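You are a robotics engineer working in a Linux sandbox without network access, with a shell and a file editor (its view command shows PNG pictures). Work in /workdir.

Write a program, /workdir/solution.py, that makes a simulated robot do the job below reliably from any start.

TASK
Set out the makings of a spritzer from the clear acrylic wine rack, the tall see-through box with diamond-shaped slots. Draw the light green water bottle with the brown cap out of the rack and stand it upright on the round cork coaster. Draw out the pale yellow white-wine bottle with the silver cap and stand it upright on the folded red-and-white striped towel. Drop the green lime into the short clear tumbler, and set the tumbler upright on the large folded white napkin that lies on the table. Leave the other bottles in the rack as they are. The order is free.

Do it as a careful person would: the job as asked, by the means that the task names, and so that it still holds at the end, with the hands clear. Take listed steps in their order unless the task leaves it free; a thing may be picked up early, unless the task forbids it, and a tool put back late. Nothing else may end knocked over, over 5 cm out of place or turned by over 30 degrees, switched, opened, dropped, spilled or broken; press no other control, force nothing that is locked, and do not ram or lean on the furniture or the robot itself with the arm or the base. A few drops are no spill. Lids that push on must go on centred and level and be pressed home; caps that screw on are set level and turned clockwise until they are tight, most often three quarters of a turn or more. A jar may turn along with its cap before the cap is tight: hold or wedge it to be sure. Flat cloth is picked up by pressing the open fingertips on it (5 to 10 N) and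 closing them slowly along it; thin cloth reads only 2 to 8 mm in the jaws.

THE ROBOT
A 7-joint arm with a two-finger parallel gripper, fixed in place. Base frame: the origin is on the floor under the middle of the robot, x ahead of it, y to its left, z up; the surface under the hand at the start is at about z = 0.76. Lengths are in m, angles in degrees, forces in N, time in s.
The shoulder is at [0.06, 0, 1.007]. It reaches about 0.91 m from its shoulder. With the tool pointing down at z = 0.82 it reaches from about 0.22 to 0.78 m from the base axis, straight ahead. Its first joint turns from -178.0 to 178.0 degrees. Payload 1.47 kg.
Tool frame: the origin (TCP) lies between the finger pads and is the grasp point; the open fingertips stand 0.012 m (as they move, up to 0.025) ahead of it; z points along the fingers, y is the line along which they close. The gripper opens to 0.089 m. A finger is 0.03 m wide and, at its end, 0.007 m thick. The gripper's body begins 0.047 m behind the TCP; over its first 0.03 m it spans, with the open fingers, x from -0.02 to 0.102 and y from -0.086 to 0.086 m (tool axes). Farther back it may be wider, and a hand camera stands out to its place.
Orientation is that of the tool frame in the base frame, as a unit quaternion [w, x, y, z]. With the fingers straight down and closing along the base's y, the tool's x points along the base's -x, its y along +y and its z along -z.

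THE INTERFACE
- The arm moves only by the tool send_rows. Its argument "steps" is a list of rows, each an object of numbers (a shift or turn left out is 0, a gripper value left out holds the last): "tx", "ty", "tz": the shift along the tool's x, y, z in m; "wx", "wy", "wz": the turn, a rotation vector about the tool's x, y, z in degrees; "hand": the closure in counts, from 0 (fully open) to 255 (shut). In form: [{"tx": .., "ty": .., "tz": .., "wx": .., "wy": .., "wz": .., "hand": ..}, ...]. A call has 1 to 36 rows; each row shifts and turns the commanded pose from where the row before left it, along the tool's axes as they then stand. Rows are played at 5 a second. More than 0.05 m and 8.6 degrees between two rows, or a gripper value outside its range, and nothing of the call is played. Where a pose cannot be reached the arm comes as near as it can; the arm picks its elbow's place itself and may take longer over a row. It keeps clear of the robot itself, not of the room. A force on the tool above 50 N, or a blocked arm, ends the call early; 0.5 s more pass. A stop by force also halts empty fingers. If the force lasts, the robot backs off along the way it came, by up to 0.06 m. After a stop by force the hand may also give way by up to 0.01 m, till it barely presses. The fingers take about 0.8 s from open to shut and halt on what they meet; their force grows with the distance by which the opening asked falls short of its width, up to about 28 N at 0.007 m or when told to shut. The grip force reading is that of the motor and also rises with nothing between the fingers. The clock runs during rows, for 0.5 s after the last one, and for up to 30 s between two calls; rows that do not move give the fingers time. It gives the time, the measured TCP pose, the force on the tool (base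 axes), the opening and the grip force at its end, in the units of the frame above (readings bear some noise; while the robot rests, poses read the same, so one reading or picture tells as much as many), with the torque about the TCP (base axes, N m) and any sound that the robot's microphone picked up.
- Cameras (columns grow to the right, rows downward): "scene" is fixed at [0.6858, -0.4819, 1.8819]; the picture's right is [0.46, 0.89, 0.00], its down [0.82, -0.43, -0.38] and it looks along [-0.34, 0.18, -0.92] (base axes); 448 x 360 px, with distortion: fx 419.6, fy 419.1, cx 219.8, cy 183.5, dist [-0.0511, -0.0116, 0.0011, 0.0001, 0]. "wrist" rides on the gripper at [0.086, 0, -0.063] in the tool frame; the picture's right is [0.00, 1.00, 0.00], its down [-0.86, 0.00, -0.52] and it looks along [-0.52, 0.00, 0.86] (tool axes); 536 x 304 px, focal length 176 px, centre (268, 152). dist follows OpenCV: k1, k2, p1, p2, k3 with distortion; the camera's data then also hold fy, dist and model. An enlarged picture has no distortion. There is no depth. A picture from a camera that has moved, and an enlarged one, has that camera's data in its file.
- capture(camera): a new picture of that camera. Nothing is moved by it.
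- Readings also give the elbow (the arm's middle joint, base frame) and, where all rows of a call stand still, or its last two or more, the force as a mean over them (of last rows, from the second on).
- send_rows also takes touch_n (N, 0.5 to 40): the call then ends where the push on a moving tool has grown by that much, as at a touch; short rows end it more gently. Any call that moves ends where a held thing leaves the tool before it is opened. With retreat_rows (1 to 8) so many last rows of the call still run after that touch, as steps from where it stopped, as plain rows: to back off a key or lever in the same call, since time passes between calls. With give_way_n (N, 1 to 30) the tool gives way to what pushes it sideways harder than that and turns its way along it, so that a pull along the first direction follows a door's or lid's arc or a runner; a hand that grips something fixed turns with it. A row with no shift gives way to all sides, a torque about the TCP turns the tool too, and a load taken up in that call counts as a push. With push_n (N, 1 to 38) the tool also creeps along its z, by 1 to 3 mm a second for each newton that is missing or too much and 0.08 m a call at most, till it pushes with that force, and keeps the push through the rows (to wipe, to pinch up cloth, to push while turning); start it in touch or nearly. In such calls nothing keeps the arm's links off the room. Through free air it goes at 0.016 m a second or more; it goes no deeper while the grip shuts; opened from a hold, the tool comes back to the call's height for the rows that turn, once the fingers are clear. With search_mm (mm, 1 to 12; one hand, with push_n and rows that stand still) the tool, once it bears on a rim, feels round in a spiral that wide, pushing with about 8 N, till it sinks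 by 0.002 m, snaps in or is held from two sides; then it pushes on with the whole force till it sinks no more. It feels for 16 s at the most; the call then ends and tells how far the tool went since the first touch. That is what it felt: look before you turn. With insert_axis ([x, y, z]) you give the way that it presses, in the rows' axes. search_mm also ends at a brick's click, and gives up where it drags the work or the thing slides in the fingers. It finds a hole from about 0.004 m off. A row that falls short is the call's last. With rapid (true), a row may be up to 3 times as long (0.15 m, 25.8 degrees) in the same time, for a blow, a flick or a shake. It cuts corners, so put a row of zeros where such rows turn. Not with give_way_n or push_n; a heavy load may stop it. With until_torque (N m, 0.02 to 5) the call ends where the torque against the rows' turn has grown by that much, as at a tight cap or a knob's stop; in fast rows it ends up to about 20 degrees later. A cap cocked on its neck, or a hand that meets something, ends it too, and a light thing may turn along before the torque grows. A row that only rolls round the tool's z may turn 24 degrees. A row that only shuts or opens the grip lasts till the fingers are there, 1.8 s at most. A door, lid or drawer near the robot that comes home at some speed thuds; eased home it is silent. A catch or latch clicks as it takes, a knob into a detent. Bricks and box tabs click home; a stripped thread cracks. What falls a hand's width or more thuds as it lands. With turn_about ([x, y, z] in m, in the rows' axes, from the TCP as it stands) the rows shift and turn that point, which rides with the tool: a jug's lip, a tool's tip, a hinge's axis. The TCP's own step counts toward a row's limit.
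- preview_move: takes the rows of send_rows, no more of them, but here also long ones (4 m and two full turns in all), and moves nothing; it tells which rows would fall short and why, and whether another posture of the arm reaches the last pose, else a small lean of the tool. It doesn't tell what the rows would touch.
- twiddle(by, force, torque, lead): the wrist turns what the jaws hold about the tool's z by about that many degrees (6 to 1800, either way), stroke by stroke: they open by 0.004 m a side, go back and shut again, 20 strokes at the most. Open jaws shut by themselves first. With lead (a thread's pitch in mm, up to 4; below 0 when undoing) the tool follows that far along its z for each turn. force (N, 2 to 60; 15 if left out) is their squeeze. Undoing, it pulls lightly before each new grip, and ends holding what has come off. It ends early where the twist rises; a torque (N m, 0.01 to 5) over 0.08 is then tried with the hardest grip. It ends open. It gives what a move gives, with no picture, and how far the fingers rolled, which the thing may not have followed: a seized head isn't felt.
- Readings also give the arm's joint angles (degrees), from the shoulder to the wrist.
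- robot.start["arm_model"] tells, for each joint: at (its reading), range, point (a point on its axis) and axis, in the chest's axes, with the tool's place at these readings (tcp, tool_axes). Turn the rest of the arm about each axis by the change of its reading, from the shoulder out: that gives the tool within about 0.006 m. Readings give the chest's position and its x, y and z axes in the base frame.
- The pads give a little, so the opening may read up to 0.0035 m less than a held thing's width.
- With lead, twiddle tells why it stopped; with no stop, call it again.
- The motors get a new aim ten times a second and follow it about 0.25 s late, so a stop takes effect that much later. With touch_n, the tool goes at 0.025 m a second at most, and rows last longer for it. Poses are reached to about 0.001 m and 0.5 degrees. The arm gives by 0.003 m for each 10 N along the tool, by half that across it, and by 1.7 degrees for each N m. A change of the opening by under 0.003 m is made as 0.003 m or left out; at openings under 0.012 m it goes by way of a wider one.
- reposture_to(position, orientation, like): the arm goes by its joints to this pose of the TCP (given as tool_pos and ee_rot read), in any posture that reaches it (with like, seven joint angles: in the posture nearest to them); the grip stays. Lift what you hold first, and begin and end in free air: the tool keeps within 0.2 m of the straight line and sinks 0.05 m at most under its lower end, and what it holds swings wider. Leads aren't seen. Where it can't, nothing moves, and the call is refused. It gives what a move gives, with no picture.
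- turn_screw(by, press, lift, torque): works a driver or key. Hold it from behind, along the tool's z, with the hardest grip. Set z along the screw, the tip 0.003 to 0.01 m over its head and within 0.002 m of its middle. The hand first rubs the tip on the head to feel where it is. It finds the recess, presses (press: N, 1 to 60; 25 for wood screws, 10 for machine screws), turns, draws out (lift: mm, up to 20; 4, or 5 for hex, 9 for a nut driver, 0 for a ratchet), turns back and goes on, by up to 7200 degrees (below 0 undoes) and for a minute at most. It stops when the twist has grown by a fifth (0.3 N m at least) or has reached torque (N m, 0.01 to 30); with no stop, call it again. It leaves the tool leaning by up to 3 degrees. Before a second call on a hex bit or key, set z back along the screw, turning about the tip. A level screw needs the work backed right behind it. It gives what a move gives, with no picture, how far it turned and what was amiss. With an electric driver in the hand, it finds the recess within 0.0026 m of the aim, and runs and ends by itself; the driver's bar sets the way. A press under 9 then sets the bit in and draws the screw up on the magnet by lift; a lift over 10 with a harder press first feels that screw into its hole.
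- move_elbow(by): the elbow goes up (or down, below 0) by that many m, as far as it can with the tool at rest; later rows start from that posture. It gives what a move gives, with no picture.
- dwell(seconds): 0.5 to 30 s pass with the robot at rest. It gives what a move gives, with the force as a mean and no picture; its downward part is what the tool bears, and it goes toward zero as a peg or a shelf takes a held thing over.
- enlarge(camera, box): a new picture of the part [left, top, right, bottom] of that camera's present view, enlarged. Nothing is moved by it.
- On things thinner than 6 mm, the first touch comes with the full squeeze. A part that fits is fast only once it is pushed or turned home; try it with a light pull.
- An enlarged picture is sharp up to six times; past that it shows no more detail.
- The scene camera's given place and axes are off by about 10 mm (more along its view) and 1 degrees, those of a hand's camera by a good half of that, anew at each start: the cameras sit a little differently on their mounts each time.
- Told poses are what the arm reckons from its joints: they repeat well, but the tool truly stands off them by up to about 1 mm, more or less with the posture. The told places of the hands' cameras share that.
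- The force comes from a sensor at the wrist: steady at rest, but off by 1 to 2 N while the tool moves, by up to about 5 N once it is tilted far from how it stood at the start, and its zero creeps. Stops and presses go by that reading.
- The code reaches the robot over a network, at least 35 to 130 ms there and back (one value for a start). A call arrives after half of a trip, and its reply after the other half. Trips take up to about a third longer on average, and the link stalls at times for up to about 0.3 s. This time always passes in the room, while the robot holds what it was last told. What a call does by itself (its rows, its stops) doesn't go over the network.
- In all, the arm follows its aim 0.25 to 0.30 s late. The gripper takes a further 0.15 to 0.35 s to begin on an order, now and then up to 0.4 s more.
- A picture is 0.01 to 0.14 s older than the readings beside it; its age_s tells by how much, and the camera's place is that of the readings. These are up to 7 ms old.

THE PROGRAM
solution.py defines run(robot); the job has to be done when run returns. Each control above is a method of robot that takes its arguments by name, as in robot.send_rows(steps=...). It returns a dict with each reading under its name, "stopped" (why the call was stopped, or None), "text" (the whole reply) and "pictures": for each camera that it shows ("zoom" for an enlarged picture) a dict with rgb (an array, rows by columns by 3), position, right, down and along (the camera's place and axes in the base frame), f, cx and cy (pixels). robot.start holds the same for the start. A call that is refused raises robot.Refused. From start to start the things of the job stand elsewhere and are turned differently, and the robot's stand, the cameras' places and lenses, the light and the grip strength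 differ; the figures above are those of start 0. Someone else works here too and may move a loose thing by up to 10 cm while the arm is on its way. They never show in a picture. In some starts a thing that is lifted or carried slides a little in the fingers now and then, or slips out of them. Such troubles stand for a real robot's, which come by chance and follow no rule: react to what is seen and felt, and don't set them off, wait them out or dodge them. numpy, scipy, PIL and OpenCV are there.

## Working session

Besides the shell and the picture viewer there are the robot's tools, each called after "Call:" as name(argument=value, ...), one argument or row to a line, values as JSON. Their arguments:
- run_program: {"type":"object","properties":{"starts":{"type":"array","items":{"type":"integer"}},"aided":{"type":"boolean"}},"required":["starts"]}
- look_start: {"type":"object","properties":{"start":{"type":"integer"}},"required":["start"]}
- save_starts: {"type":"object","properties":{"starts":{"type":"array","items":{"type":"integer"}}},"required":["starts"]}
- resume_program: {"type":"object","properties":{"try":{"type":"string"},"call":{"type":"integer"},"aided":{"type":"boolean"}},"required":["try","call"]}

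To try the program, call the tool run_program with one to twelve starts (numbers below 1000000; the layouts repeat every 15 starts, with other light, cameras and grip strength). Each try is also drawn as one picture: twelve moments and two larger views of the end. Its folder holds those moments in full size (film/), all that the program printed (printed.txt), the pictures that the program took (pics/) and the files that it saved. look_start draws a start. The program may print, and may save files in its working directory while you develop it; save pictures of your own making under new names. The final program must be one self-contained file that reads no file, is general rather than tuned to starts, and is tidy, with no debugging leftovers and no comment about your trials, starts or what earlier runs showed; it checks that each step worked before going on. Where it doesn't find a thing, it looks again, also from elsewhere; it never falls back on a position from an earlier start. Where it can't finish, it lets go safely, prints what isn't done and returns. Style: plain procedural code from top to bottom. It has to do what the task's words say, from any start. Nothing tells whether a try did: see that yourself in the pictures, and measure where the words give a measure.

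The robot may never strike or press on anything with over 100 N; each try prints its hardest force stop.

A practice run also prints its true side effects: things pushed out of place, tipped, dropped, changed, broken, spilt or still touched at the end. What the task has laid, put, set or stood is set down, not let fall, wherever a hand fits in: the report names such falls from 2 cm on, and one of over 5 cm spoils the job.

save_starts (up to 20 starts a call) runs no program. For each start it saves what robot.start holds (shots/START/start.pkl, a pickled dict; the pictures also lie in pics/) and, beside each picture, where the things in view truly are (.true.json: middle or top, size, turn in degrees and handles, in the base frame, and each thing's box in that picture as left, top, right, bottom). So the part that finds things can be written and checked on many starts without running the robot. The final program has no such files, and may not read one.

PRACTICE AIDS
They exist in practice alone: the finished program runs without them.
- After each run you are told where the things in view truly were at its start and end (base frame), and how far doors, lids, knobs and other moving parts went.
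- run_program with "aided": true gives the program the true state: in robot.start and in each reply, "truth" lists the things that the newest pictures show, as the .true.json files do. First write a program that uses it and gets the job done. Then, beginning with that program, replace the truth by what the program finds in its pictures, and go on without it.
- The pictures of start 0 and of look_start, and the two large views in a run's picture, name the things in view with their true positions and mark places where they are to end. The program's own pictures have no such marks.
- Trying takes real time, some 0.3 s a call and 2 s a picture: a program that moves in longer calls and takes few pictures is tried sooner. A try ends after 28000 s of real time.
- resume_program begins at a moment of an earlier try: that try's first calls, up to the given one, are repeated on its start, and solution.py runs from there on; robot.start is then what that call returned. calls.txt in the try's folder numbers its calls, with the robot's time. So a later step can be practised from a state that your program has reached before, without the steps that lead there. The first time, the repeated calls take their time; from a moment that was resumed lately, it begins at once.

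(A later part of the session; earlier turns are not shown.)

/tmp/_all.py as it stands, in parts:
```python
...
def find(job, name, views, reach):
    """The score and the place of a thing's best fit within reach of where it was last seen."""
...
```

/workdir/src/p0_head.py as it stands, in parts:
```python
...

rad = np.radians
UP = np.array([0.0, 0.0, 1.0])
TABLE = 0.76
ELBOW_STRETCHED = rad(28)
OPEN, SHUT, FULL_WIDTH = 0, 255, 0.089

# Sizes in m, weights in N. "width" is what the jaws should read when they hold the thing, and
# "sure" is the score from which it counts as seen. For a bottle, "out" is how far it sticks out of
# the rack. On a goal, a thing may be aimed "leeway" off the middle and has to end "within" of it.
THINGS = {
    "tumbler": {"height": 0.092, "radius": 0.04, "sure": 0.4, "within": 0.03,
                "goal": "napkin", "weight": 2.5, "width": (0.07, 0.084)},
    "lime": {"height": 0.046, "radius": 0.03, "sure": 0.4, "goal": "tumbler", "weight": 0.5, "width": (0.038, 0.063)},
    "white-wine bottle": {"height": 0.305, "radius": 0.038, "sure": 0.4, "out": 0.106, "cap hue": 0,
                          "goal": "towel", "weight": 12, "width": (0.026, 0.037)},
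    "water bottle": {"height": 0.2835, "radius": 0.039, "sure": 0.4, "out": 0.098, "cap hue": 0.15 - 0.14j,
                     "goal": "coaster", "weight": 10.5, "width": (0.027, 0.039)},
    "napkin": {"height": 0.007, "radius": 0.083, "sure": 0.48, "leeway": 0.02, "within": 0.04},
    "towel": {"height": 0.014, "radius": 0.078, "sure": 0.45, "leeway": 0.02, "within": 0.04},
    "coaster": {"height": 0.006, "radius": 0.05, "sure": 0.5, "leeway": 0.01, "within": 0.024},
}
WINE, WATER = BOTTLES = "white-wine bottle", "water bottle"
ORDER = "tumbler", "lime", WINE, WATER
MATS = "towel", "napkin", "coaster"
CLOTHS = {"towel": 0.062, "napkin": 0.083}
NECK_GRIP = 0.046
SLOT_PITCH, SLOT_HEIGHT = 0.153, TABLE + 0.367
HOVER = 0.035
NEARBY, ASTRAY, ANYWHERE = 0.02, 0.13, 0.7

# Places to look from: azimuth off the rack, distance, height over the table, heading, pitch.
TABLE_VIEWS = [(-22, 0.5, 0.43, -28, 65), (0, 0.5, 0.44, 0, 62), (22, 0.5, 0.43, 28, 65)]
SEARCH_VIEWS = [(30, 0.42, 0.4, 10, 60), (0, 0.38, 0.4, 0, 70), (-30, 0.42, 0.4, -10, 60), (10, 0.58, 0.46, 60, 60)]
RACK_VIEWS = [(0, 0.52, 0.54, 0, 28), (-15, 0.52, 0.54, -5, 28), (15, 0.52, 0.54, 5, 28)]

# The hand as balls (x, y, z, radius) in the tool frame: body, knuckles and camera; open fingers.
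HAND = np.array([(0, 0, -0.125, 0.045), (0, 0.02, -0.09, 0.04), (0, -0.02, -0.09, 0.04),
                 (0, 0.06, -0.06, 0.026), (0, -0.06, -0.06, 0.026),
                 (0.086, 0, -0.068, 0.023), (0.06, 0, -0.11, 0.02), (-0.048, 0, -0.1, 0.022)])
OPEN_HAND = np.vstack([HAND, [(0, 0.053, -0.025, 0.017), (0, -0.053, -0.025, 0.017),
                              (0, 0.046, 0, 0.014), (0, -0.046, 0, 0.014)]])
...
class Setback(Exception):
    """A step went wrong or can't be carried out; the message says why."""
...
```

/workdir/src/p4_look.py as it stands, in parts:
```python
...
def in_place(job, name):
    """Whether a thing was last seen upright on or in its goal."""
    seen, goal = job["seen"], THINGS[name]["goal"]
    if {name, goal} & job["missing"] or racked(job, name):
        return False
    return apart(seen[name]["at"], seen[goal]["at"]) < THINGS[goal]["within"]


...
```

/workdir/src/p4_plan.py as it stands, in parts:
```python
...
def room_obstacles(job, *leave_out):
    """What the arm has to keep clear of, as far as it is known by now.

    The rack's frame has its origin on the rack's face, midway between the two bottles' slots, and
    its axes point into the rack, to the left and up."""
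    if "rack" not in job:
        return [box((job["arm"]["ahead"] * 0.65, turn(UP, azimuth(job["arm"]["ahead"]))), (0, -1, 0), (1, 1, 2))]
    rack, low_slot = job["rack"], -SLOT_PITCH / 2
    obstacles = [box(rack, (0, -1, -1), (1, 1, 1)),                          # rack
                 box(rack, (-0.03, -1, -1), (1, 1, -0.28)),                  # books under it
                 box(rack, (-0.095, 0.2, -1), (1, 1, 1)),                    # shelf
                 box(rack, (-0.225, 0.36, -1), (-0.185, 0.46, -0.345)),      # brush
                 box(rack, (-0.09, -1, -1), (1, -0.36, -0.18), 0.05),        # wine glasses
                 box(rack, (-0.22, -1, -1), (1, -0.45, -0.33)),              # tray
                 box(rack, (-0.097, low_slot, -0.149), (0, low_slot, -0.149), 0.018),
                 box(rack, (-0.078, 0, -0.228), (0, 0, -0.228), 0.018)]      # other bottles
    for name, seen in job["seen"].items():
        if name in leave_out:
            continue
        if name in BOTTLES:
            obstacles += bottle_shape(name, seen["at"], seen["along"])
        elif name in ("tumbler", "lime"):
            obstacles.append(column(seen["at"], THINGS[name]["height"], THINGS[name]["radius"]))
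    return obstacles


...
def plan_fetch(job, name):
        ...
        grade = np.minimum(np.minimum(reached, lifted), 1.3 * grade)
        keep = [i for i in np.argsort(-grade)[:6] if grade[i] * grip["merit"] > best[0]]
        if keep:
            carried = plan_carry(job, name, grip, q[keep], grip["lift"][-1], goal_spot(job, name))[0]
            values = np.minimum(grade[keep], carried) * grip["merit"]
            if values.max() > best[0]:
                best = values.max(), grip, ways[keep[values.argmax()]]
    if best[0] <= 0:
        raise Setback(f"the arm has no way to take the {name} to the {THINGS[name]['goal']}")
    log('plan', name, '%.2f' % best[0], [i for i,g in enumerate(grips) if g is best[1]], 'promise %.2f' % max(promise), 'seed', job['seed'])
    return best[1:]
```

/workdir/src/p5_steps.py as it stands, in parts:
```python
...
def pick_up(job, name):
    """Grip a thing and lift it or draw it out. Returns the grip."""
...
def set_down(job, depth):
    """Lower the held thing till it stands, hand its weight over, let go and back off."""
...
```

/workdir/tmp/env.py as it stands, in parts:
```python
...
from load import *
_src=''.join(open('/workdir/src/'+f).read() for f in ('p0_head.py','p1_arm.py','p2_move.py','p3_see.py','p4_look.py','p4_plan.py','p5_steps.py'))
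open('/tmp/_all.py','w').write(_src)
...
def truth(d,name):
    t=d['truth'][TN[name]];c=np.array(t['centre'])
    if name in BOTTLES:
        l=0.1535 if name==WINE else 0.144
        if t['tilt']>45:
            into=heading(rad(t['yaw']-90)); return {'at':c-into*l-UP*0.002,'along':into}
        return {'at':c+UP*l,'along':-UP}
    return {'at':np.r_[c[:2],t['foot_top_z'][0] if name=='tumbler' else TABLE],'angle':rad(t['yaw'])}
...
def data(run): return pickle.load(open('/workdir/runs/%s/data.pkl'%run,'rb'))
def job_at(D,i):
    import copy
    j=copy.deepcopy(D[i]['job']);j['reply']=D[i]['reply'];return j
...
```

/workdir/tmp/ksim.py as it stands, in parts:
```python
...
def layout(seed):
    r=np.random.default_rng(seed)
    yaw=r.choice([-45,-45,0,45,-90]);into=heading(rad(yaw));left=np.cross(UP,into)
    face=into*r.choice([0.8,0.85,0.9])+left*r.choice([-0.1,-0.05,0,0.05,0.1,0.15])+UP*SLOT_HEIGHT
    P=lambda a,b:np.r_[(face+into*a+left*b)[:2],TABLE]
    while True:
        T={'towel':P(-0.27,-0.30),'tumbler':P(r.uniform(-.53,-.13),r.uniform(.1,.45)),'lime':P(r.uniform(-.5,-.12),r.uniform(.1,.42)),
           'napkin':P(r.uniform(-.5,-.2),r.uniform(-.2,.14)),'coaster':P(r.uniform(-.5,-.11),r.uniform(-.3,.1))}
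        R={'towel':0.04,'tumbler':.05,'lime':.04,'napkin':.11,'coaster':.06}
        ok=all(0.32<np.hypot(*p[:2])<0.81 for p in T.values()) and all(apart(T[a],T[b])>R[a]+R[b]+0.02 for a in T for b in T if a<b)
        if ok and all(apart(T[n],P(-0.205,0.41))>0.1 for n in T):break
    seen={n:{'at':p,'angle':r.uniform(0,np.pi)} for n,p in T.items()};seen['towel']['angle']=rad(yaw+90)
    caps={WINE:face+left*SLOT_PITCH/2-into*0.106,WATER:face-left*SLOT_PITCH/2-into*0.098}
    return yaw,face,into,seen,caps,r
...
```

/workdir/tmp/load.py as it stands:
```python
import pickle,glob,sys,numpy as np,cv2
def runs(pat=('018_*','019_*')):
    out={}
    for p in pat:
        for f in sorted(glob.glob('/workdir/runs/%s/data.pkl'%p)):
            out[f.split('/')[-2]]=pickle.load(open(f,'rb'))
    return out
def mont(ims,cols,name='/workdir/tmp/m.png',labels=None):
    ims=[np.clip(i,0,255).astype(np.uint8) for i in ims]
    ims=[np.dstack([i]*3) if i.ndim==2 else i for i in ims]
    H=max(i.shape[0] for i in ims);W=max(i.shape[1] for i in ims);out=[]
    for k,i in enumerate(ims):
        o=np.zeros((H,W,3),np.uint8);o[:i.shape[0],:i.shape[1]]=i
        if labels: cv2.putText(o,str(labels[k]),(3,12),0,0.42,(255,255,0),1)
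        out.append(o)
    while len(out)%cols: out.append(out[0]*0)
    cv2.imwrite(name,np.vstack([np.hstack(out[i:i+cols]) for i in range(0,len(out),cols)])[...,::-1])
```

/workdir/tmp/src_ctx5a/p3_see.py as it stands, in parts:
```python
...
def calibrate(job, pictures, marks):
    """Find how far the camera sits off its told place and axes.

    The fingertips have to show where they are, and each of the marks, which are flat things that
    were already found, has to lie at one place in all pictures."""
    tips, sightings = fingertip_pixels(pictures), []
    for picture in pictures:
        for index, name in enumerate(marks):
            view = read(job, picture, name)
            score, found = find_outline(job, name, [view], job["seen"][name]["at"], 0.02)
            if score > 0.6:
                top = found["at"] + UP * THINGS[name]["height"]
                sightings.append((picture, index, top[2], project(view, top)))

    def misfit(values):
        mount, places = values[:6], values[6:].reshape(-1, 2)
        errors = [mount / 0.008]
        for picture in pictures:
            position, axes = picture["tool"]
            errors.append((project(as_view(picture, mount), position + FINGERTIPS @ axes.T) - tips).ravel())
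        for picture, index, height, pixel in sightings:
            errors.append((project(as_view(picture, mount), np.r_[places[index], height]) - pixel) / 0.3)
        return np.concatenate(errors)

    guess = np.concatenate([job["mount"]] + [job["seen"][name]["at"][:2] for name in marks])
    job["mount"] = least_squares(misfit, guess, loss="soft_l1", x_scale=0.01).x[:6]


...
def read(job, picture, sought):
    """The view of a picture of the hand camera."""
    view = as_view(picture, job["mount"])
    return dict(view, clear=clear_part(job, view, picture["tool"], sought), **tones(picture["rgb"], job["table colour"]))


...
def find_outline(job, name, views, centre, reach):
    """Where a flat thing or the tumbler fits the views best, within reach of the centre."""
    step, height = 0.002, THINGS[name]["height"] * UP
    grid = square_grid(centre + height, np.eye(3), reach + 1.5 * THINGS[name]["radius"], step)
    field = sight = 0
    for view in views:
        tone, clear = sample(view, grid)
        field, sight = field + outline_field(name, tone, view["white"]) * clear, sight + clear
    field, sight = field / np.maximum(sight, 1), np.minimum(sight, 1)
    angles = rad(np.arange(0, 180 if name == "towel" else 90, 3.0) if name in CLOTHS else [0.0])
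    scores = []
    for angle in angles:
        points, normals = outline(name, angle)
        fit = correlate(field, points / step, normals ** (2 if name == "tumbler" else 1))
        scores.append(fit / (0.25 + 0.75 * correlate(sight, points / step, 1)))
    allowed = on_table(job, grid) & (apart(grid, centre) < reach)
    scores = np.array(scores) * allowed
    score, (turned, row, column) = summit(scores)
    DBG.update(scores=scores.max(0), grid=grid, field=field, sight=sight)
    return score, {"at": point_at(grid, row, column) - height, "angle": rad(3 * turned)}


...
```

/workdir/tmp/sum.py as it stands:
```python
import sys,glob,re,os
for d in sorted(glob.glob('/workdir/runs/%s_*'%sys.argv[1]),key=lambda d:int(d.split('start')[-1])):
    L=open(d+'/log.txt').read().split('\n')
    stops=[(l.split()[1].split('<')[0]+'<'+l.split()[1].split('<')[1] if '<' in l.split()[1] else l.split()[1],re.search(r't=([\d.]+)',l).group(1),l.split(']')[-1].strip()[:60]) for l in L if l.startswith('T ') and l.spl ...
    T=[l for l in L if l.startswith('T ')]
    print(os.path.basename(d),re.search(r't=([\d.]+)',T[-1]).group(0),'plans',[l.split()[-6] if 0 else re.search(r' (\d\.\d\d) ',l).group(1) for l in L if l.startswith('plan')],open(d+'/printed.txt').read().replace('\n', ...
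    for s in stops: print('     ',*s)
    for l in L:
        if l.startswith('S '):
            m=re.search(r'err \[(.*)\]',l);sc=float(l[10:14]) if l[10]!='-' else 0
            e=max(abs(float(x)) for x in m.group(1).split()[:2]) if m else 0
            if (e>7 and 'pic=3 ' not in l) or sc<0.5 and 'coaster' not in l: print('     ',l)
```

```bash
cd /workdir/tmp; sed -i 's/yaw=r.choice(\[-45,-45,0,45,-90\])/yaw=r.choice([-45,-45,-45,0,0,45])/; s/r.uniform(-.5,-.12),r.uniform(.1,.42)/r.uniform(-.5,-.13),r.uniform(.1,.42)/' ksim.py; export OMP_NUM_THREADS=1 OPENBLAS_NUM_THREADS=1; (timeout 560 python ksim.py 'range(100,130)' r > k1.txt 2>&1 &) ; timeout 560 python ksim.py 'range(130,160)' r > k2.txt 2>&1; sleep 3; cat k1.txt k2.txt | sed 's/views 4 3 pair True//; s/no way to take the//g' | cut -c1-260
```

```text
100 OK  yaw 0 face 0.90 -0.10  0.94/1.00(0.8) 1.00/1.00(0.7) 0.35/0.75(0.7) 1.00/1.00(0.2) 1.00/1.00(0.4) 1.00/1.00(0.1)  {'RE  tumbler to the napkin': 3}
101 OK  yaw -45 face 0.90 +0.10  1.00/1.00(0.8) 1.00/1.00(0.6) 0.59/0.97(0.5) 0.55/0.84(0.7) 1.00/1.00(0.4) 1.00/1.00(0.5)  {'RE  tumbler to the napkin': 3}
102 OK  yaw -45 face 0.80 +0.05  1.00/1.00(0.8) 0.91/0.91(0.7) 0.59/0.97(0.5) 0.56/1.00(0.7) 1.00/1.00(0.6) 1.00/1.00(0.1)  {'RE  tumbler to the napkin': 3}
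103 OK  yaw 0 face 0.80 -0.10  0.98/1.00(0.8) 0.86/0.98(0.7) 0.59/0.95(0.5) 0.61/1.00(0.7) 1.00/1.00(0.4) 1.00/1.00(0.0)  {'RE  tumbler to the napkin': 3}
104 OK  yaw 0 face 0.90 +0.00  0.16/0.51(0.5) 1.00/1.00(0.6) 0.59/0.95(0.5) 0.71/1.00(0.7) 1.00/1.00(0.4) 0.98/0.98(0.0)  {'RE  tumbler to the napkin': 3}
105 OK  yaw -45 face 0.85 +0.15  1.00/1.00(0.8) 0.98/0.98(0.7) 0.59/0.90(0.5) 0.28/0.81(0.7) 1.00/1.00(0.4) 0.54/0.54(0.3)  {'RE  tumbler to the napkin': 3}
106 OK  yaw 0 face 0.90 +0.00  1.00/1.00(0.9) 0.81/0.98(0.6) 0.56/0.97(0.3) 0.92/1.00(0.7) 1.00/1.00(0.4) 1.00/1.00(0.0)  {'RE  tumbler to the napkin': 3}
107 OK  yaw -45 face 0.85 +0.15  0.90/0.96(0.8) 0.98/0.98(0.7) 0.59/0.98(0.5) 0.45/0.98(0.2) 1.00/1.00(0.5) 0.82/0.89(0.2)  {'RE  tumbler to the napkin': 3}
108 OK  yaw -45 face 0.90 +0.15  1.00/1.00(0.8) 0.98/0.98(0.7) 0.59/0.97(0.5) 0.56/0.97(0.6) 1.00/1.00(0.6) 0.93/1.00(0.1)  {'RE  tumbler to the napkin': 3}
109 OK  yaw 0 face 0.85 -0.05  0.81/1.00(0.8) 1.00/1.00(0.6) 0.59/0.95(0.5) 0.93/1.00(0.7) 0.79/0.79(0.5) 0.98/0.98(0.0)  {'RE  tumbler to the napkin': 3}
110 OK  yaw 0 face 0.90 +0.05  1.00/1.00(0.8) 0.97/0.97(0.7) 0.59/0.97(0.5) 0.20/0.20(0.7) 1.00/1.00(0.4) 0.20/0.20(0.4)  {'RE  tumbler to the napkin': 3}
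111 OK  yaw -45 face 0.80 +0.10  0.93/0.93(0.8) 0.77/1.00(0.7) 0.59/0.98(0.5) 0.62/1.00(0.7) 0.98/0.98(0.4) 1.00/1.00(0.1)  {'RE  tumbler to the napkin': 3}
112 OK  yaw -45 face 0.80 +0.10  0.89/0.98(0.9) 1.00/1.00(0.6) 0.59/0.98(0.5) 0.65/0.98(0.1) 1.00/1.00(0.4) 1.00/1.00(0.1)  {'RE  tumbler to the napkin': 3}
113 OK  yaw -45 face 0.80 +0.10  0.87/0.88(0.8) 1.00/1.00(0.7) 0.59/0.98(0.5) 0.65/0.80(0.7) 1.00/1.00(0.6) 0.28/0.28(0.7)  {'RE  tumbler to the napkin': 3}
130 OK  yaw 0 face 0.85 +0.00  0.77/0.97(0.8) 0.77/1.00(0.6) 0.59/0.97(0.5) 0.85/1.00(0.7) 1.00/1.00(0.4) 1.00/1.00(0.0)  {'RE  tumbler to the napkin': 3}
131 OK  yaw -45 face 0.85 -0.05  0.68/0.68(0.8) 0.73/0.73(0.6) 0.19/1.00(0.7) 0.76/1.00(0.1) 0.65/1.00(0.6) 1.00/1.00(0.4)  {'RE  tumbler to the napkin': 3}
132 OK  yaw 45 face 0.80 -0.10  0.93/0.93(0.8) 0.47/1.00(0.6) 0.56/0.97(0.4) 0.56/0.97(0.5) 1.00/1.00(0.4) 1.00/1.00(0.1)  {'RE  tumbler to the napkin': 3}
133 OK  yaw 0 face 0.90 -0.10  0.88/1.00(0.8) 1.00/1.00(0.6) 0.59/0.93(0.5) 0.68/0.98(0.7) 1.00/1.00(0.4) 1.00/1.00(0.4)  {'RE  tumbler to the napkin': 3}
134 OK  yaw 0 face 0.90 +0.00  1.00/1.00(0.8) 1.00/1.00(0.6) 0.59/0.97(0.5) 0.77/0.98(0.7) 1.00/1.00(0.4) 1.00/1.00(0.4)  {'RE  tumbler to the napkin': 3}
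135 BAD yaw -45 face 0.85 +0.15  1.00/1.00(0.8) 1.00/1.00(0.6) 0.59/0.98(0.5)  {' water bottle to the coaster': 6}
       {'towel': ([-0.27, -0.3], 0.6), 'tumbler': ([-0.43, -0.08], 0.42), 'lime': ([-0.43, -0.08], 0.42), 'napkin': ([-0.43, -0.08], 0.42), 'coaster': ([-0.12, -0.05], 0.74), 'white-wine bottle': ([-0.27, -0.3], 0.6), 'water bottle': ([-0.1, -0.08], 0.76)}
136 OK  yaw 45 face 0.80 +0.05  0.67/1.00(0.8) 0.94/0.94(0.6) 0.59/0.92(0.5) 0.29/1.00(0.7) 1.00/1.00(0.6) 1.00/1.00(0.0)  {' water bottle to the coaster': 3, 'RE  tumbler to the napkin': 3}
137 OK  yaw -45 face 0.90 -0.05  0.98/1.00(0.8) 1.00/1.00(0.6) 0.56/0.93(0.3) 0.60/1.00(0.7) 0.76/0.76(0.4) 1.00/1.00(0.0)  {'RE  tumbler to the napkin': 3}
138 OK  yaw 0 face 0.85 +0.10  0.94/0.94(0.8) 1.00/1.00(0.6) 0.59/0.98(0.5) 0.56/0.98(0.7) 1.00/1.00(0.4) 0.98/0.98(0.0)  {'RE  tumbler to the napkin': 3}
139 OK  yaw -45 face 0.85 +0.10  0.74/0.88(0.8) 1.00/0.98(0.6) 0.59/0.97(0.5) 0.70/0.98(0.1) 1.00/1.00(0.6) 1.00/1.00(0.1)  {'RE  tumbler to the napkin': 3}
140 OK  yaw 0 face 0.90 +0.10  1.00/1.00(0.8) 1.00/1.00(0.7) 0.59/0.97(0.5) 0.40/0.48(0.4) 1.00/1.00(0.4) 0.51/0.51(0.4)  {'RE  tumbler to the napkin': 3}
141 OK  yaw -45 face 0.90 +0.10  0.91/0.91(0.8) 1.00/1.00(0.6) 0.56/0.97(0.6) 0.19/0.19(0.7) 1.00/1.00(0.4) 0.18/0.18(0.7)  {'RE  tumbler to the napkin': 3}
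```

```bash
cd /workdir; python - <<'E'
def sub(f,a,b):
    s=open('src/'+f).read(); assert s.count(a)==1,(f,a,s.count(a)); open('src/'+f,'w').write(s.replace(a,b))
sub('p4_plan.py','''        if name in leave_out:
''','''        if name in leave_out or name == "lime" and in_place(job, name):
''')
E
cat > src/t6.py <<'E'

# test of recovery paths: things are first put beside their places
_goal_spot, _released, _bring, _inspect = goal_spot, released, bring, inspect
DONE = {}
def goal_spot(job, name):
    spot = _goal_spot(job, name)
    if name == WINE and not DONE.get(name):
        return spot - job["rack"][1][:, 0] * 0.05
    if name == "tumbler" and DONE.get("shift") == 1:
        return spot + job["rack"][1][:, 1] * 0.055
    return spot
def released(job):
    DONE[job["held"]] = True
    if job["held"] == "tumbler" and DONE.get("shift") == 1: DONE["shift"] = 2
    _released(job)
def bring(job, name, grip):
    if name == WATER and not DONE.get(name):
        job["missing"].add("coaster")
        raise Setback("test: coaster gone")
    _bring(job, name, grip)
def inspect(job):
    if "shift" not in DONE:
        DONE["shift"] = 1
        grip = pick_up(job, "tumbler"); bring(job, "tumbler", grip); set_down(job, HOVER + 0.03)
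    _inspect(job)
E
./build.sh p0_head.py p1_arm.py p2_move.py p3_see.py p4_look.py p4_plan.py p5_steps.py dbg.py t6.py
```

```text
(no output)
```

Call:
run_program(
  starts=[38,40,42,43,30,32],
  aided=true,
)

```text
start 38: the program ran to its end; ended at 391 s after 198 calls; force stops 0; side effects: none; picture: runs/028_start38/film.png
truly, at the start (base frame, m): mineral water bottle middle [0.613, -0.725, 1.128], turned 45.0 degrees; coaster middle [0.4, -0.69, 0.763], turned -93.0 degrees; lime middle [0.438, -0.273, 0.783], turned -24.0 degrees; tumbler middle [0.674, -0.118, 0.806], turned 116.0 degrees; folded napkin middle [0.296, -0.497, 0.763], turned -77.0 degrees; white wine bottle middle [0.722, -0.618, 1.128], turned 45.0 degrees; folded tea towel middle [0.231, -0.66, 0.772], turned -135.0 degrees; screw cap middle [0.62, -0.516, 1.127], turned 45.0 degrees
truly, at the end (base frame, m): mineral water bottle middle [0.401, -0.692, 0.906], turned -53.0 degrees; coaster middle [0.4, -0.69, 0.763], turned -93.0 degrees; lime middle [0.301, -0.491, 0.803], turned -36.0 degrees; tumbler middle [0.296, -0.497, 0.812], turned 117.0 degrees; folded napkin middle [0.296, -0.497, 0.763], turned -77.0 degrees; white wine bottle middle [0.233, -0.658, 0.927], turned -76.0 degrees; folded tea towel middle [0.231, -0.66, 0.77], turned -135.0 degrees; screw cap middle [0.23, -0.663, 1.072], turned -76.0 degrees; screw cap middle [0.401, -0.692, 1.04], turned -53.0 degrees; foil capsule middle [0.523, -0.635, 0.979], turned 45.0 degrees; wine glass middle [0.318, -0.827, 0.862], turned -135.0 degrees; screw cap middle [0.578, -0.582, 0.9], turned 45.0 degrees; black-labelled wine bottle middle [0.612, -0.724, 0.979], turned 45.0 degrees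; marble board middle [0.692, -0.724, 1.312], turned -133.0 degrees; acrylic wine rack middle [0.703, -0.706, 1.072], turned -135.0 degrees
Setback: the white-wine bottle ended beside its place.
Setback: test: coaster gone.

start 40: the program ran to its end; ended at 410 s after 196 calls; force stops 0; side effects: none; picture: runs/028_start40/film.png
truly, at the start (base frame, m): mineral water bottle middle [0.896, 0.07, 1.128], turned 90.0 degrees; coaster middle [0.727, -0.058, 0.763], turned -33.0 degrees; lime middle [0.518, 0.528, 0.783], turned 171.0 degrees; tumbler middle [0.617, 0.276, 0.806], turned 36.0 degrees; folded napkin middle [0.4, 0.12, 0.763], turned -42.0 degrees; white wine bottle middle [0.898, 0.223, 1.128], turned 90.0 degrees; folded tea towel middle [0.58, -0.153, 0.768], turned -90.0 degrees; screw cap middle [0.762, 0.07, 1.127], turned 90.0 degrees; foil capsule middle [0.769, 0.07, 0.979], turned 90.0 degrees; screw cap middle [0.753, 0.223, 1.127], turned 90.0 degrees
truly, at the end (base frame, m): mineral water bottle middle [0.73, -0.059, 0.906], turned -10.0 degrees; coaster middle [0.726, -0.058, 0.763], turned -33.0 degrees; lime middle [0.399, 0.117, 0.803], turned 127.0 degrees; tumbler middle [0.401, 0.121, 0.812], turned -63.0 degrees; folded napkin middle [0.4, 0.12, 0.763], turned -42.0 degrees; white wine bottle middle [0.583, -0.153, 0.923], turned 70.0 degrees; folded tea towel middle [0.58, -0.153, 0.766], turned -90.0 degrees
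Setback: the white-wine bottle ended beside its place.
Setback: test: coaster gone.

start 42: the program ran to its end; ended at 414 s after 176 calls; force stops 0; side effects: none; picture: runs/028_start42/film.png
truly, at the start (base frame, m): mineral water bottle middle [0.507, -0.689, 1.128], turned 45.0 degrees; coaster middle [0.052, -0.539, 0.763], turned 153.0 degrees; lime middle [0.446, -0.308, 0.783], turned 95.0 degrees; tumbler middle [0.45, -0.064, 0.806], turned 40.0 degrees; folded napkin middle [0.198, -0.281, 0.763], turned -81.0 degrees; white wine bottle middle [0.616, -0.583, 1.128], turned 45.0 degrees; folded tea towel middle [0.126, -0.624, 0.772], turned -135.0 degrees; screw cap middle [0.514, -0.48, 1.127], turned 45.0 degrees; screw cap middle [0.412, -0.595, 1.127], turned 45.0 degrees; foil capsule middle [0.417, -0.6, 0.979], turned 45.0 degrees; screw cap middle [0.473, -0.547, 0.9], turned 45.0 degrees
truly, at the end (base frame, m): mineral water bottle middle [0.041, -0.534, 0.906], turned 85.0 degrees; coaster middle [0.051, -0.539, 0.763], turned 153.0 degrees; lime middle [0.202, -0.28, 0.803], turned 115.0 degrees; tumbler middle [0.198, -0.28, 0.812], turned 0.0 degrees; folded napkin middle [0.198, -0.281, 0.763], turned -81.0 degrees; white wine bottle middle [0.107, -0.61, 0.927], turned -15.0 degrees; folded tea towel middle [0.125, -0.624, 0.769], turned -135.0 degrees; bottle opener middle [0.76, -0.371, 1.247], turned -60.0 degrees; wooden block sign middle [0.891, -0.212, 1.265], turned -131.0 degrees
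Setback: test: coaster gone.

start 43: the program ran to its end; ended at 412 s after 203 calls; force stops 0; side effects: none; picture: runs/028_start43/film.png
truly, at the start (base frame, m): mineral water bottle middle [0.613, -0.654, 1.128], turned 45.0 degrees; coaster middle [0.455, -0.52, 0.763], turned 35.0 degrees; lime middle [0.755, -0.251, 0.783], turned -53.0 degrees; tumbler middle [0.515, -0.005, 0.806], turned -140.0 degrees; folded napkin middle [0.385, -0.24, 0.763], turned 22.0 degrees; white wine bottle middle [0.722, -0.547, 1.128], turned 45.0 degrees; folded tea towel middle [0.232, -0.589, 0.768], turned -135.0 degrees
truly, at the end (base frame, m): mineral water bottle middle [0.449, -0.517, 0.906], turned -11.0 degrees; coaster middle [0.454, -0.52, 0.763], turned 35.0 degrees; lime middle [0.38, -0.246, 0.806], turned 37.0 degrees; tumbler middle [0.385, -0.24, 0.812], turned -153.0 degrees; folded napkin middle [0.385, -0.24, 0.763], turned 22.0 degrees; white wine bottle middle [0.231, -0.59, 0.923], turned -4.0 degrees; folded tea towel middle [0.231, -0.589, 0.766], turned -135.0 degrees; screw cap middle [0.449, -0.517, 1.04], turned -11.0 degrees; bottle opener middle [0.866, -0.336, 1.247], turned -60.0 degrees
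truly, parts that move: power and volume knob turns from 0 (shut) to 240 (open) degrees: 0 at the start, 0 to 0 on the way, 0 at the end
Setback: the jaws missed the tumbler.
Setback: the white-wine bottle ended beside its place.
Setback: test: coaster gone.

start 30: the program ran to its end; ended at 389 s after 197 calls; force stops 0; side effects: none; picture: runs/028_start30/film.png
truly, at the start (base frame, m): mineral water bottle middle [0.613, -0.654, 1.128], turned 45.0 degrees; coaster middle [0.484, -0.302, 0.763], turned 50.0 degrees; lime middle [0.646, -0.335, 0.783], turned 84.0 degrees; tumbler middle [0.546, -0.106, 0.806], turned 64.0 degrees; folded napkin middle [0.247, -0.342, 0.763], turned 165.0 degrees; white wine bottle middle [0.722, -0.548, 1.128], turned 45.0 degrees; folded tea towel middle [0.231, -0.589, 0.768], turned -135.0 degrees
truly, at the end (base frame, m): mineral water bottle middle [0.483, -0.303, 0.906], turned 47.0 degrees; coaster middle [0.484, -0.301, 0.763], turned 50.0 degrees; lime middle [0.251, -0.345, 0.803], turned 121.0 degrees; tumbler middle [0.248, -0.343, 0.812], turned 104.0 degrees; folded napkin middle [0.247, -0.342, 0.763], turned 165.0 degrees; white wine bottle middle [0.231, -0.591, 0.923], turned 6.0 degrees; folded tea towel middle [0.231, -0.588, 0.766], turned -135.0 degrees; screw cap middle [0.483, -0.303, 1.04], turned 47.0 degrees; foil capsule middle [0.523, -0.565, 0.979], turned 45.0 degrees; screw cap middle [0.578, -0.512, 0.9], turned 45.0 degrees
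Setback: the white-wine bottle ended beside its place.
Setback: test: coaster gone.

start 32: the program ran to its end; ended at 408 s after 193 calls; force stops 0; side effects: none; picture: runs/028_start32/film.png
truly, at the start (base frame, m): mineral water bottle middle [0.542, -0.654, 1.128], turned 45.0 degrees; coaster middle [0.377, -0.405, 0.763], turned -137.0 degrees; lime middle [0.58, -0.372, 0.783], turned -174.0 degrees; tumbler middle [0.387, -0.013, 0.806], turned 160.0 degrees; folded napkin middle [0.252, -0.235, 0.763], turned 138.0 degrees; white wine bottle middle [0.652, -0.547, 1.128], turned 45.0 degrees; folded tea towel middle [0.161, -0.589, 0.768], turned -135.0 degrees
truly, at the end (base frame, m): mineral water bottle middle [0.379, -0.404, 0.906], turned 86.0 degrees; coaster middle [0.376, -0.405, 0.763], turned -137.0 degrees; lime middle [0.247, -0.234, 0.806], turned 112.0 degrees; tumbler middle [0.253, -0.234, 0.812], turned 159.0 degrees; folded napkin middle [0.252, -0.235, 0.763], turned 138.0 degrees; white wine bottle middle [0.159, -0.591, 0.923], turned 9.0 degrees; folded tea towel middle [0.161, -0.589, 0.766], turned -135.0 degrees; screw cap middle [0.379, -0.404, 1.04], turned 86.0 degrees; bottle opener middle [0.796, -0.336, 1.247], turned -60.0 degrees; foil capsule middle [0.452, -0.564, 0.979], turned 45.0 degrees; screw cap middle [0.508, -0.512, 0.9], turned 45.0 degrees
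Setback: the white-wine bottle ended beside its place.
Setback: test: coaster gone.
```

```bash
cd /workdir; python tmp/sum.py 028; grep -n "" runs/028_start43/log.txt | sed -n '/plan tumbler/,$p' | head -32 | cut -c1-250
```

```text
028_start30 t=388.7 plans ['1.00', '0.46', '0.61', '1.00', '0.55', '0.86', '0.81', '0.75'] Setback: the white-wine bottle ended beside its place. Setback: test: coaster gone. 
028_start32 t=407.9 plans ['0.97', '0.43', '0.61', '1.00', '0.62', '0.97', '0.66', '0.79'] Setback: the white-wine bottle ended beside its place. Setback: test: coaster gone. 
      S coaster 0.06 n=1 pic=30 [ 0.39  -0.416  0.76 ] err [17.  2.  0.]
028_start38 t=390.7 plans ['1.00', '1.00', '0.59', '0.98', '0.78', '0.91', '1.00', '1.00'] Setback: the white-wine bottle ended beside its place. Setback: test: coaster gone. 
      S napkin  0.40 n=1 pic=33 [ 0.296 -0.497  0.76 ] err [-0.  0.  0.]
      S white-w 0.84 n=3 pic=37 [ 0.229 -0.665  1.079] err [  2. -10.  -2.]
      S water b 0.00 n=3 pic=37 [ 0.349 -0.663  1.05 ] err [-58. -15.  -0.]
      S tumbler 0.48 n=3 pic=45 [ 0.297 -0.496  0.767] err [-0.  2.  1.]
      S white-w 0.85 n=3 pic=45 [ 0.228 -0.665  1.079] err [ 2. -9. -2.]
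      S water b 0.00 n=3 pic=45 [ 0.348 -0.661  1.05 ] err [-59. -14.  -0.]
028_start40 t=409.5 plans ['0.95', '0.63', '0.64', '0.98', '0.61', '0.91', '0.66', '0.87'] Setback: the white-wine bottle ended beside its place. Setback: test: coaster gone. 
      S towel   0.58 n=1 pic=17 [ 0.593 -0.166  0.76 ] err [ 13. -13.   0.]
028_start42 t=411.7 plans ['0.95', '0.85', '0.57', '0.36', '0.77', '0.94', '0.85'] Setback: test: coaster gone. 
028_start43 t=411.9 plans ['0.86', '1.00', '0.39', '0.61', '1.00', '0.62', '0.85', '1.00', '1.00'] Setback: the jaws missed the tumbler. Setback: the white-wine bottle ended beside its place. Setback: test: coaster gone. 
      run_path<pick_up 50.4 stopped in row 11: the force on the tool changed by as much 
20:plan tumbler 0.86 [0] promise 1.00 seed 7
21:T run_path<travel<approach           t=44.8 p=[ 0.477  -0.0028  0.9358] dp=[-0.2  0.6 -0.6] dr=[-0.2 -0.   0. ] F=[0.3, -0.1, -0.4] T=[0.03, 0.04, 0.0] w=0.0888 g=0.0 q=[6, -20, -6, 150, -4, 30, 3]  
22:T run_path<travel<approach           t=45.7 p=[ 0.4776 -0.0036  0.9358] dp=[ 0.4 -0.2 -0.6] dr=[-0.1 -0.  -0.1] F=[0.2, -0.3, -0.2] T=[0.05, 0.02, 0.02] w=0.0888 g=0.0 q=[6, -20, -6, 150, -4, 31, 3]  
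23:S tumbler 0.86 n=1 pic=7 [ 0.515 -0.005  0.76 ] err [-0.  1.  0.]
24:T run_path<move<approach             t=47.2 p=[ 0.4902 -0.0048  0.9031] dp=[ 0.5 -0.5 -0.4] dr=[-0.1 -0.   0. ] F=[0.0, -0.5, 0.0] T=[0.07, 0.0, 0.03] w=0.0888 g=0.0 q=[6, -14, -7, 150, -4, 24, 3]  
25:S tumbler 0.93 n=1 pic=8 [ 0.516 -0.005  0.76 ] err [0. 1. 0.]
26:T run_path<pick_up<deliver           t=50.4 p=[ 0.5053 -0.0046  0.8601] dp=[0. 0. 0.] dr=[0. 0. 0.] F=[-0.1, -0.3, 0.0] T=[0.04, -0.01, 0.02] w=0.0888 g=0.1 q=[6, -4, -7, 150, -2, 15, 2] stopped in row 11: the force on the tool changed by as much 
27:T set_jaws<withdraw<pick_up          t=51.3 p=[ 0.5055 -0.0046  0.8605] dp=[0.2 0.  0.4] dr=[0. 0. 0.] F=[0.0, -0.1, -0.1] T=[0.02, 0.0, 0.01] w=0.0888 g=0.1 q=[6, -4, -7, 149, -2, 15, 1]  
28:T run_path<move<withdraw             t=53.4 p=[ 0.4712 -0.0047  0.9544] dp=[ 0.1 -0.4  0.3] dr=[0. 0. 0.] F=[-0.1, -0.1, -0.3] T=[0.01, 0.0, 0.01] w=0.0888 g=0.0 q=[5, -24, -6, 149, -4, 34, 3]  
29:S tumbler 0.69 n=1 pic=9 [ 0.556 -0.046  0.76 ] err [-1. -1.  0.]
30:plan tumbler 1.00 [0] promise 1.00 seed 8
31:T run_path<travel<approach           t=56.1 p=[ 0.5184 -0.0428  0.937 ] dp=[ 0.3 -0.2  0.6] dr=[0.  0.3 0. ] F=[0.1, -0.1, 0.0] T=[0.02, 0.02, 0.0] w=0.0888 g=0.1 q=[4, -12, -9, 141, -3, 30, 2]  
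32:S tumbler 0.89 n=1 pic=10 [ 0.557 -0.046  0.76 ] err [-0. -0.  0.]
33:T run_path<move<approach             t=57.7 p=[ 0.5313 -0.0446  0.9044] dp=[ 0.  -0.8  0.9] dr=[0.  0.3 0.1] F=[0.2, -0.2, -0.1] T=[0.03, 0.02, 0.01] w=0.0888 g=0.0 q=[4, -5, -10, 141, -1, 24, 0]  
34:S tumbler 0.92 n=1 pic=11 [ 0.557 -0.046  0.76 ] err [-0. -0.  0.]
35:T run_path<pick_up<deliver           t=61.8 p=[ 0.5572 -0.046   0.8342] dp=[ 0.6 -0.1  1.2] dr=[0.  0.3 0.1] F=[0.2, -0.4, -0.2] T=[0.05, 0.02, 0.02] w=0.0888 g=0.1 q=[4, 9, -8, 139, 5, 13, -5]  
36:T set_jaws<pick_up<deliver           t=63.9 p=[ 0.557  -0.046   0.8346] dp=[ 0.4 -0.1  1.6] dr=[0.  0.2 0.1] F=[0.0, -0.5, 0.0] T=[0.06, 0.01, 0.03] w=0.0792 g=27.8 q=[4, 9, -8, 139, 5, 13, -5]  
37:T run_path<carry_along<pick_up       t=65.8 p=[ 0.5566 -0.0457  0.8744] dp=[-0.   0.2  1.4] dr=[-0.1  0.2  0.2] F=[0.2, -0.2, -2.9] T=[0.03, 0.02, 0.0] w=0.0792 g=28.1 q=[4, 3, -9, 138, 2, 20, -2]  
38:carry [1.] 29 [0.3295 0.3334 0.4603 0.527  0.5958 0.6537 0.7413 0.8381 0.8673 0.8679] 0.8728387
39:T run_path<carry_along<carry         t=70.5 p=[ 0.384  -0.2385  0.8764] dp=[-0.4  0.1  1.4] dr=[0.  0.2 0.1] F=[0.1, -0.1, -2.8] T=[0.02, 0.02, -0.01] w=0.0788 g=27.1 q=[-12, -16, -29, 154, 10, 24, -44]  
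40:S napkin  0.74 n=1 pic=12 [ 0.386 -0.239  0.76 ] err [0. 1. 0.]
41:T run_path<carry_along<carry         t=72.0 p=[ 0.3861 -0.2398  0.8759] dp=[ 0.2 -0.4  0.9] dr=[-0.1  0.2  0.2] F=[0.5, 0.0, -2.7] T=[0.0, 0.06, -0.01] w=0.0788 g=26.4 q=[-11, -15, -29, 153, 10, 24, -45]  
42:T rest<set_down<deliver              t=73.3 p=[ 0.386  -0.2398  0.8758] dp=[ 0.1 -0.4  0.8] dr=[0.  0.2 0.1] F=[0.1, -0.1, -2.8] T=[0.01, 0.01, -0.01] w=0.0788 g=26.3 q=[-11, -15, -29, 153, 10, 24, -45]  
43:T run_path<move<set_down             t=76.7 p=[ 0.3854 -0.2389  0.8426] dp=[0. 0. 0.] dr=[0. 0. 0.] F=[-0.1, -0.2, -2.7] T=[0.03, -0.01, 0.01] w=0.0788 g=26.7 q=[-5, -9, -34, 155, 20, 18, -53] stopped in row 14: the force on the tool changed by as
44:T rest<set_down<deliver              t=78.0 p=[ 0.3863 -0.2393  0.8429] dp=[ 0.9 -0.4  0.3] dr=[ 0.1 -0.  -0.1] F=[-0.1, -0.3, -2.8] T=[0.04, -0.01, 0.01] w=0.0788 g=27.1 q=[-5, -9, -34, 154, 20, 18, -53]  
45:T run_path<move<set_down             t=79.0 p=[ 0.3865 -0.2393  0.8424] dp=[ 1.1 -0.4  1.4] dr=[0. 0. 0.] F=[-0.5, 0.9, 0.7] T=[0.01, -0.01, 0.0] w=0.0788 g=27.0 q=[-5, -9, -34, 154, 20, 18, -53]  
46:T rest<set_down<deliver              t=80.3 p=[ 0.3864 -0.2392  0.8424] dp=[ 1.  -0.3  1.4] dr=[-0.1 -0.1 -0.1] F=[0.4, 0.7, 1.2] T=[-0.03, -0.07, 0.02] w=0.0788 g=26.2 q=[-5, -9, -34, 155, 20, 17, -53]  
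47:T set_jaws<let_go<set_down           t=82.0 p=[ 0.3865 -0.2394  0.8424] dp=[ 1.1 -0.5  1.4] dr=[ 0.   0.1 -0.1] F=[-0.1, -0.1, -0.2] T=[0.02, -0.02, 0.0] w=0.0888 g=0.1 q=[-5, -9, -34, 154, 20, 18, -53]  
48:T run_path<move<let_go               t=83.9 p=[ 0.3594 -0.2375  0.9162] dp=[ 1.  -0.9 -0.1] dr=[-0.1  0.  -0.1] F=[0.2, -0.1, -0.3] T=[0.02, 0.03, 0.0] w=0.0888 g=0.0 q=[-18, -26, -25, 154, 2, 33, -40]  
49:S tumbler 0.85 n=1 pic=13 [ 0.384 -0.239  0.767] err [-1. -0.  1.]
50:S napkin  0.78 n=1 pic=13 [ 0.386 -0.239  0.76 ] err [-1.  1.  0.]
51:plan lime 0.39 [56] promise 0.39 seed 9
```

```bash
cd /workdir/tmp; cat > b5.py <<'E'
from env import *
D=data('028_start40');i=17;job=job_at(D,i);v=read(job,D[i]['pic'],'towel')
for r in (0.003,0.01,0.02,0.13): print(r,find(job,'towel',[v],r),truth(D[i],'towel'))
im=D[i]['pic']['rgb'].copy();im[cv2.Canny(np.uint8((v['clear']>0.5)*255),50,100)>0]=(255,255,0)
D2=data('028_start38');job=job_at(D2,37);job.setdefault('missing',set())
mont([im]+[D2[k]['pic']['rgb'] for k in (35,36,37)],2)
E
python b5.py
```

```text
0.003 (np.float32(0.57010406), {'at': array([ 0.581, -0.154,  0.76 ]), 'angle': np.float64(1.6683400013821885)}) {'at': array([ 0.58 , -0.153,  0.76 ]), 'angle': np.float64(-1.5707963267948966)}
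0.01 (np.float32(0.58131534), {'at': array([ 0.583, -0.158,  0.76 ]), 'angle': np.float64(1.6754352434814064)}) {'at': array([ 0.58 , -0.153,  0.76 ]), 'angle': np.float64(-1.5707963267948966)}
0.02 (np.float32(0.58217835), {'at': array([ 0.593, -0.166,  0.76 ]), 'angle': np.float64(-0.026179938779914945)}) {'at': array([ 0.58 , -0.153,  0.76 ]), 'angle': np.float64(-1.5707963267948966)}
0.13 (np.float32(0.6094302), {'at': array([ 0.598, -0.17 ,  0.76 ]), 'angle': np.float64(-0.026179938779914945)}) {'at': array([ 0.58 , -0.153,  0.76 ]), 'angle': np.float64(-1.5707963267948966)}
```

View /workdir/tmp/m.png

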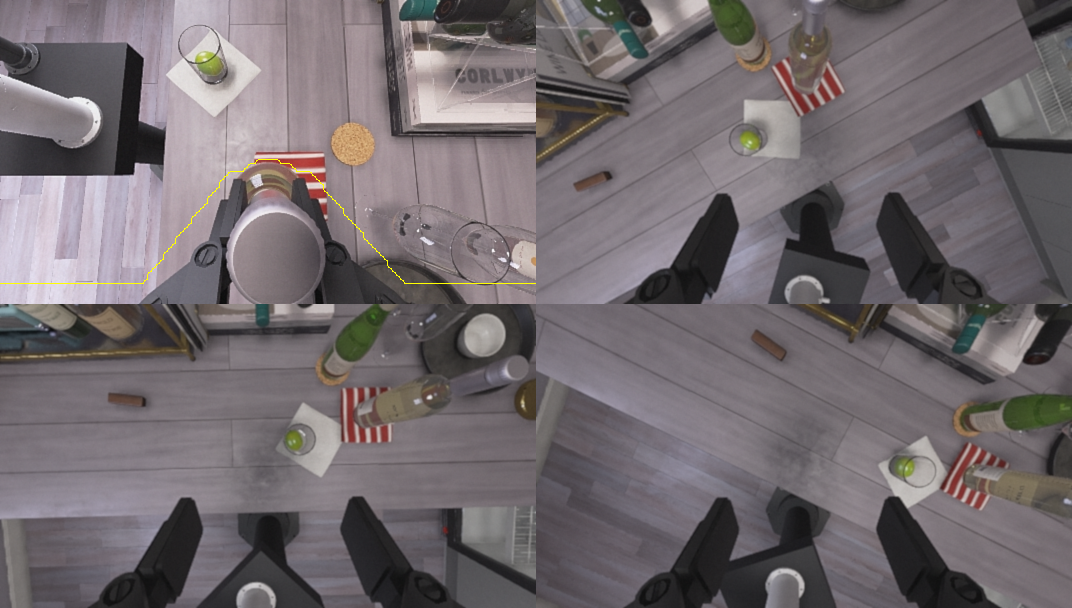

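```bash
cd /workdir; python - <<'E'
def sub(f,a,b):
    s=open('src/'+f).read(); assert s.count(a)==1,(f,a,s.count(a)); open('src/'+f,'w').write(s.replace(a,b))
sub('p3_see.py','''    angles = rad(np.arange(0, 180 if name == "towel" else 90, 3.0) if name in CLOTHS else [0.0])
    scores = []
''','''    angles, scores = rad(np.arange(0, 180, 3.0) if name in CLOTHS else [0.0]), []
    if name in CLOTHS and reach <= NEARBY:
        angles = job["seen"][name]["angle"] + rad(np.arange(-9, 10, 3.0))
''')
sub('p3_see.py','''"angle": rad(3 * turned)}''','''"angle": angles[0] + rad(3 * turned)}''')
sub('p3_see.py','''job["seen"][name]["at"], 0.02)''','''job["seen"][name]["at"], NEARBY)''')
s=open('src/p0_head.py').read()
i=s.index('rad = np.radians')
s=s[:i]+'''rad = np.radians
UP = np.array([0.0, 0.0, 1.0])
TABLE = 0.76
ELBOW_STRETCHED = rad(28)
OPEN, SHUT, FULL_WIDTH = 0, 255, 0.089

# Sizes in m, weights in N. "width" is what the jaws should read when they hold the thing, and
# "sure" is the score from which it counts as seen. For a bottle, "out" is how far it sticks out of
# the rack, and "cap hue" is its cap's redness + i * blueness. On a goal, a thing may be aimed
# "leeway" off the middle and has to end "within" of it.
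THINGS = {
    "tumbler": {"height": 0.092, "radius": 0.04, "sure": 0.4, "within": 0.03,
                "goal": "napkin", "weight": 2.5, "width": (0.07, 0.084)},
    "lime": {"height": 0.046, "radius": 0.03, "sure": 0.4,
             "goal": "tumbler", "weight": 0.5, "width": (0.038, 0.063)},
    "white-wine bottle": {"height": 0.305, "radius": 0.038, "sure": 0.4, "out": 0.106, "cap hue": 0,
                          "goal": "towel", "weight": 12, "width": (0.026, 0.037)},
    "water bottle": {"height": 0.2835, "radius": 0.039, "sure": 0.4, "out": 0.098, "cap hue": 0.15 - 0.14j,
                     "goal": "coaster", "weight": 10.5, "width": (0.027, 0.039)},
    "napkin": {"height": 0.007, "radius": 0.083, "sure": 0.48, "leeway": 0.02, "within": 0.04},
    "towel": {"height": 0.014, "radius": 0.078, "sure": 0.45, "leeway": 0.02, "within": 0.04},
    "coaster": {"height": 0.006, "radius": 0.05, "sure": 0.5, "leeway": 0.01, "within": 0.024},
}
WINE, WATER = BOTTLES = "white-wine bottle", "water bottle"
ORDER = "tumbler", "lime", WINE, WATER
MATS = "towel", "napkin", "coaster"
CLOTHS = {"towel": 0.062, "napkin": 0.083}          # half the width; the "radius" is half the length
SLOT_PITCH, SLOT_HEIGHT = 0.153, TABLE + 0.367      # the rack's top row
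NECK_GRIP = 0.046                                   # from the top of a cap to the jaws
HOVER = 0.035                                       # from a carried thing to what it is set on
NEARBY, ASTRAY, ANYWHERE = 0.02, 0.13, 0.7          # how far from its last place a thing is looked for

# Places to look from: azimuth off the rack, distance, height over the table, heading, pitch.
TABLE_VIEWS = [(-22, 0.5, 0.43, -28, 65), (0, 0.5, 0.44, 0, 62), (22, 0.5, 0.43, 28, 65)]
SEARCH_VIEWS = [(30, 0.42, 0.4, 10, 60), (0, 0.38, 0.4, 0, 70), (-30, 0.42, 0.4, -10, 60), (10, 0.58, 0.46, 60, 60)]
RACK_VIEWS = [(0, 0.52, 0.54, 0, 28), (-15, 0.52, 0.54, -5, 28), (15, 0.52, 0.54, 5, 28)]

# The hand as balls (x, y, z, radius) in the tool frame: body, knuckles and camera; open fingers.
HAND = np.array([(0, 0, -0.125, 0.045), (0, 0.02, -0.09, 0.04), (0, -0.02, -0.09, 0.04),
                 (0, 0.06, -0.06, 0.026), (0, -0.06, -0.06, 0.026),
                 (0.086, 0, -0.068, 0.023), (0.06, 0, -0.11, 0.02), (-0.048, 0, -0.1, 0.022)])
OPEN_HAND = np.vstack([HAND, [(0, 0.053, -0.025, 0.017), (0, -0.053, -0.025, 0.017),
                              (0, 0.046, 0, 0.014), (0, -0.046, 0, 0.014)]])
FINGERTIPS = np.array([(0.013, -0.0496, 0.0097), (0.013, 0.0498, 0.0097)])
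MAST = np.array([-0.09, 0.165, 0.7])                # the foot of the post on the robot's stand


class Setback(Exception):
    """A step went wrong or can't be carried out; the message says why."""
DBG = {}


'''
open('src/p0_head.py','w').write(s)
E
cat > final.sh <<'E'
#!/bin/bash
cd /workdir/src; cat p0_head.py p1_arm.py p2_move.py p3_see.py p4_look.py p4_plan.py p5_steps.py | grep -vE '^\s*(DBG|log\(|seen_log\(|trace\()' > ../solution.py
E
chmod +x final.sh; ./final.sh; python -m pyflakes solution.py 2>&1 | head; awk 'length>120{print FILENAME": "FNR": "length}' solution.py; grep -n "DBG\|log(\|trace" solution.py; wc -l solution.py; cd tmp; python b5.py
```

```text
python3.13: No module named pyflakes
solution.py: 478: 121
solution.py: 566: 122
solution.py: 654: 126
solution.py: 657: 124
solution.py: 761: 122
solution.py: 812: 121
solution.py: 1067: 123
470:    red, green, blue = np.moveaxis(np.log((rgb + 4.0) / (table + 4)), -1, 0)
472:            "white": np.clip(np.log(255 / table[1]), 0.2, 0.4)}
1342 solution.py
0.003 (np.float32(0.56944674), {'at': array([ 0.581, -0.154,  0.76 ]), 'angle': np.float64(1.6698776406356068)}) {'at': array([ 0.58 , -0.153,  0.76 ]), 'angle': np.float64(-1.5707963267948966)}
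0.01 (np.float32(0.5803753), {'at': array([ 0.583, -0.158,  0.76 ]), 'angle': np.float64(1.6753930602568774)}) {'at': array([ 0.58 , -0.153,  0.76 ]), 'angle': np.float64(-1.5707963267948966)}
0.02 (np.float32(0.5803753), {'at': array([ 0.583, -0.158,  0.76 ]), 'angle': np.float64(1.6753930602568774)}) {'at': array([ 0.58 , -0.153,  0.76 ]), 'angle': np.float64(-1.5707963267948966)}
0.13 (np.float32(0.6094302), {'at': array([ 0.598, -0.17 ,  0.76 ]), 'angle': np.float64(-0.026179938779914945)}) {'at': array([ 0.58 , -0.153,  0.76 ]), 'angle': np.float64(-1.5707963267948966)}
```

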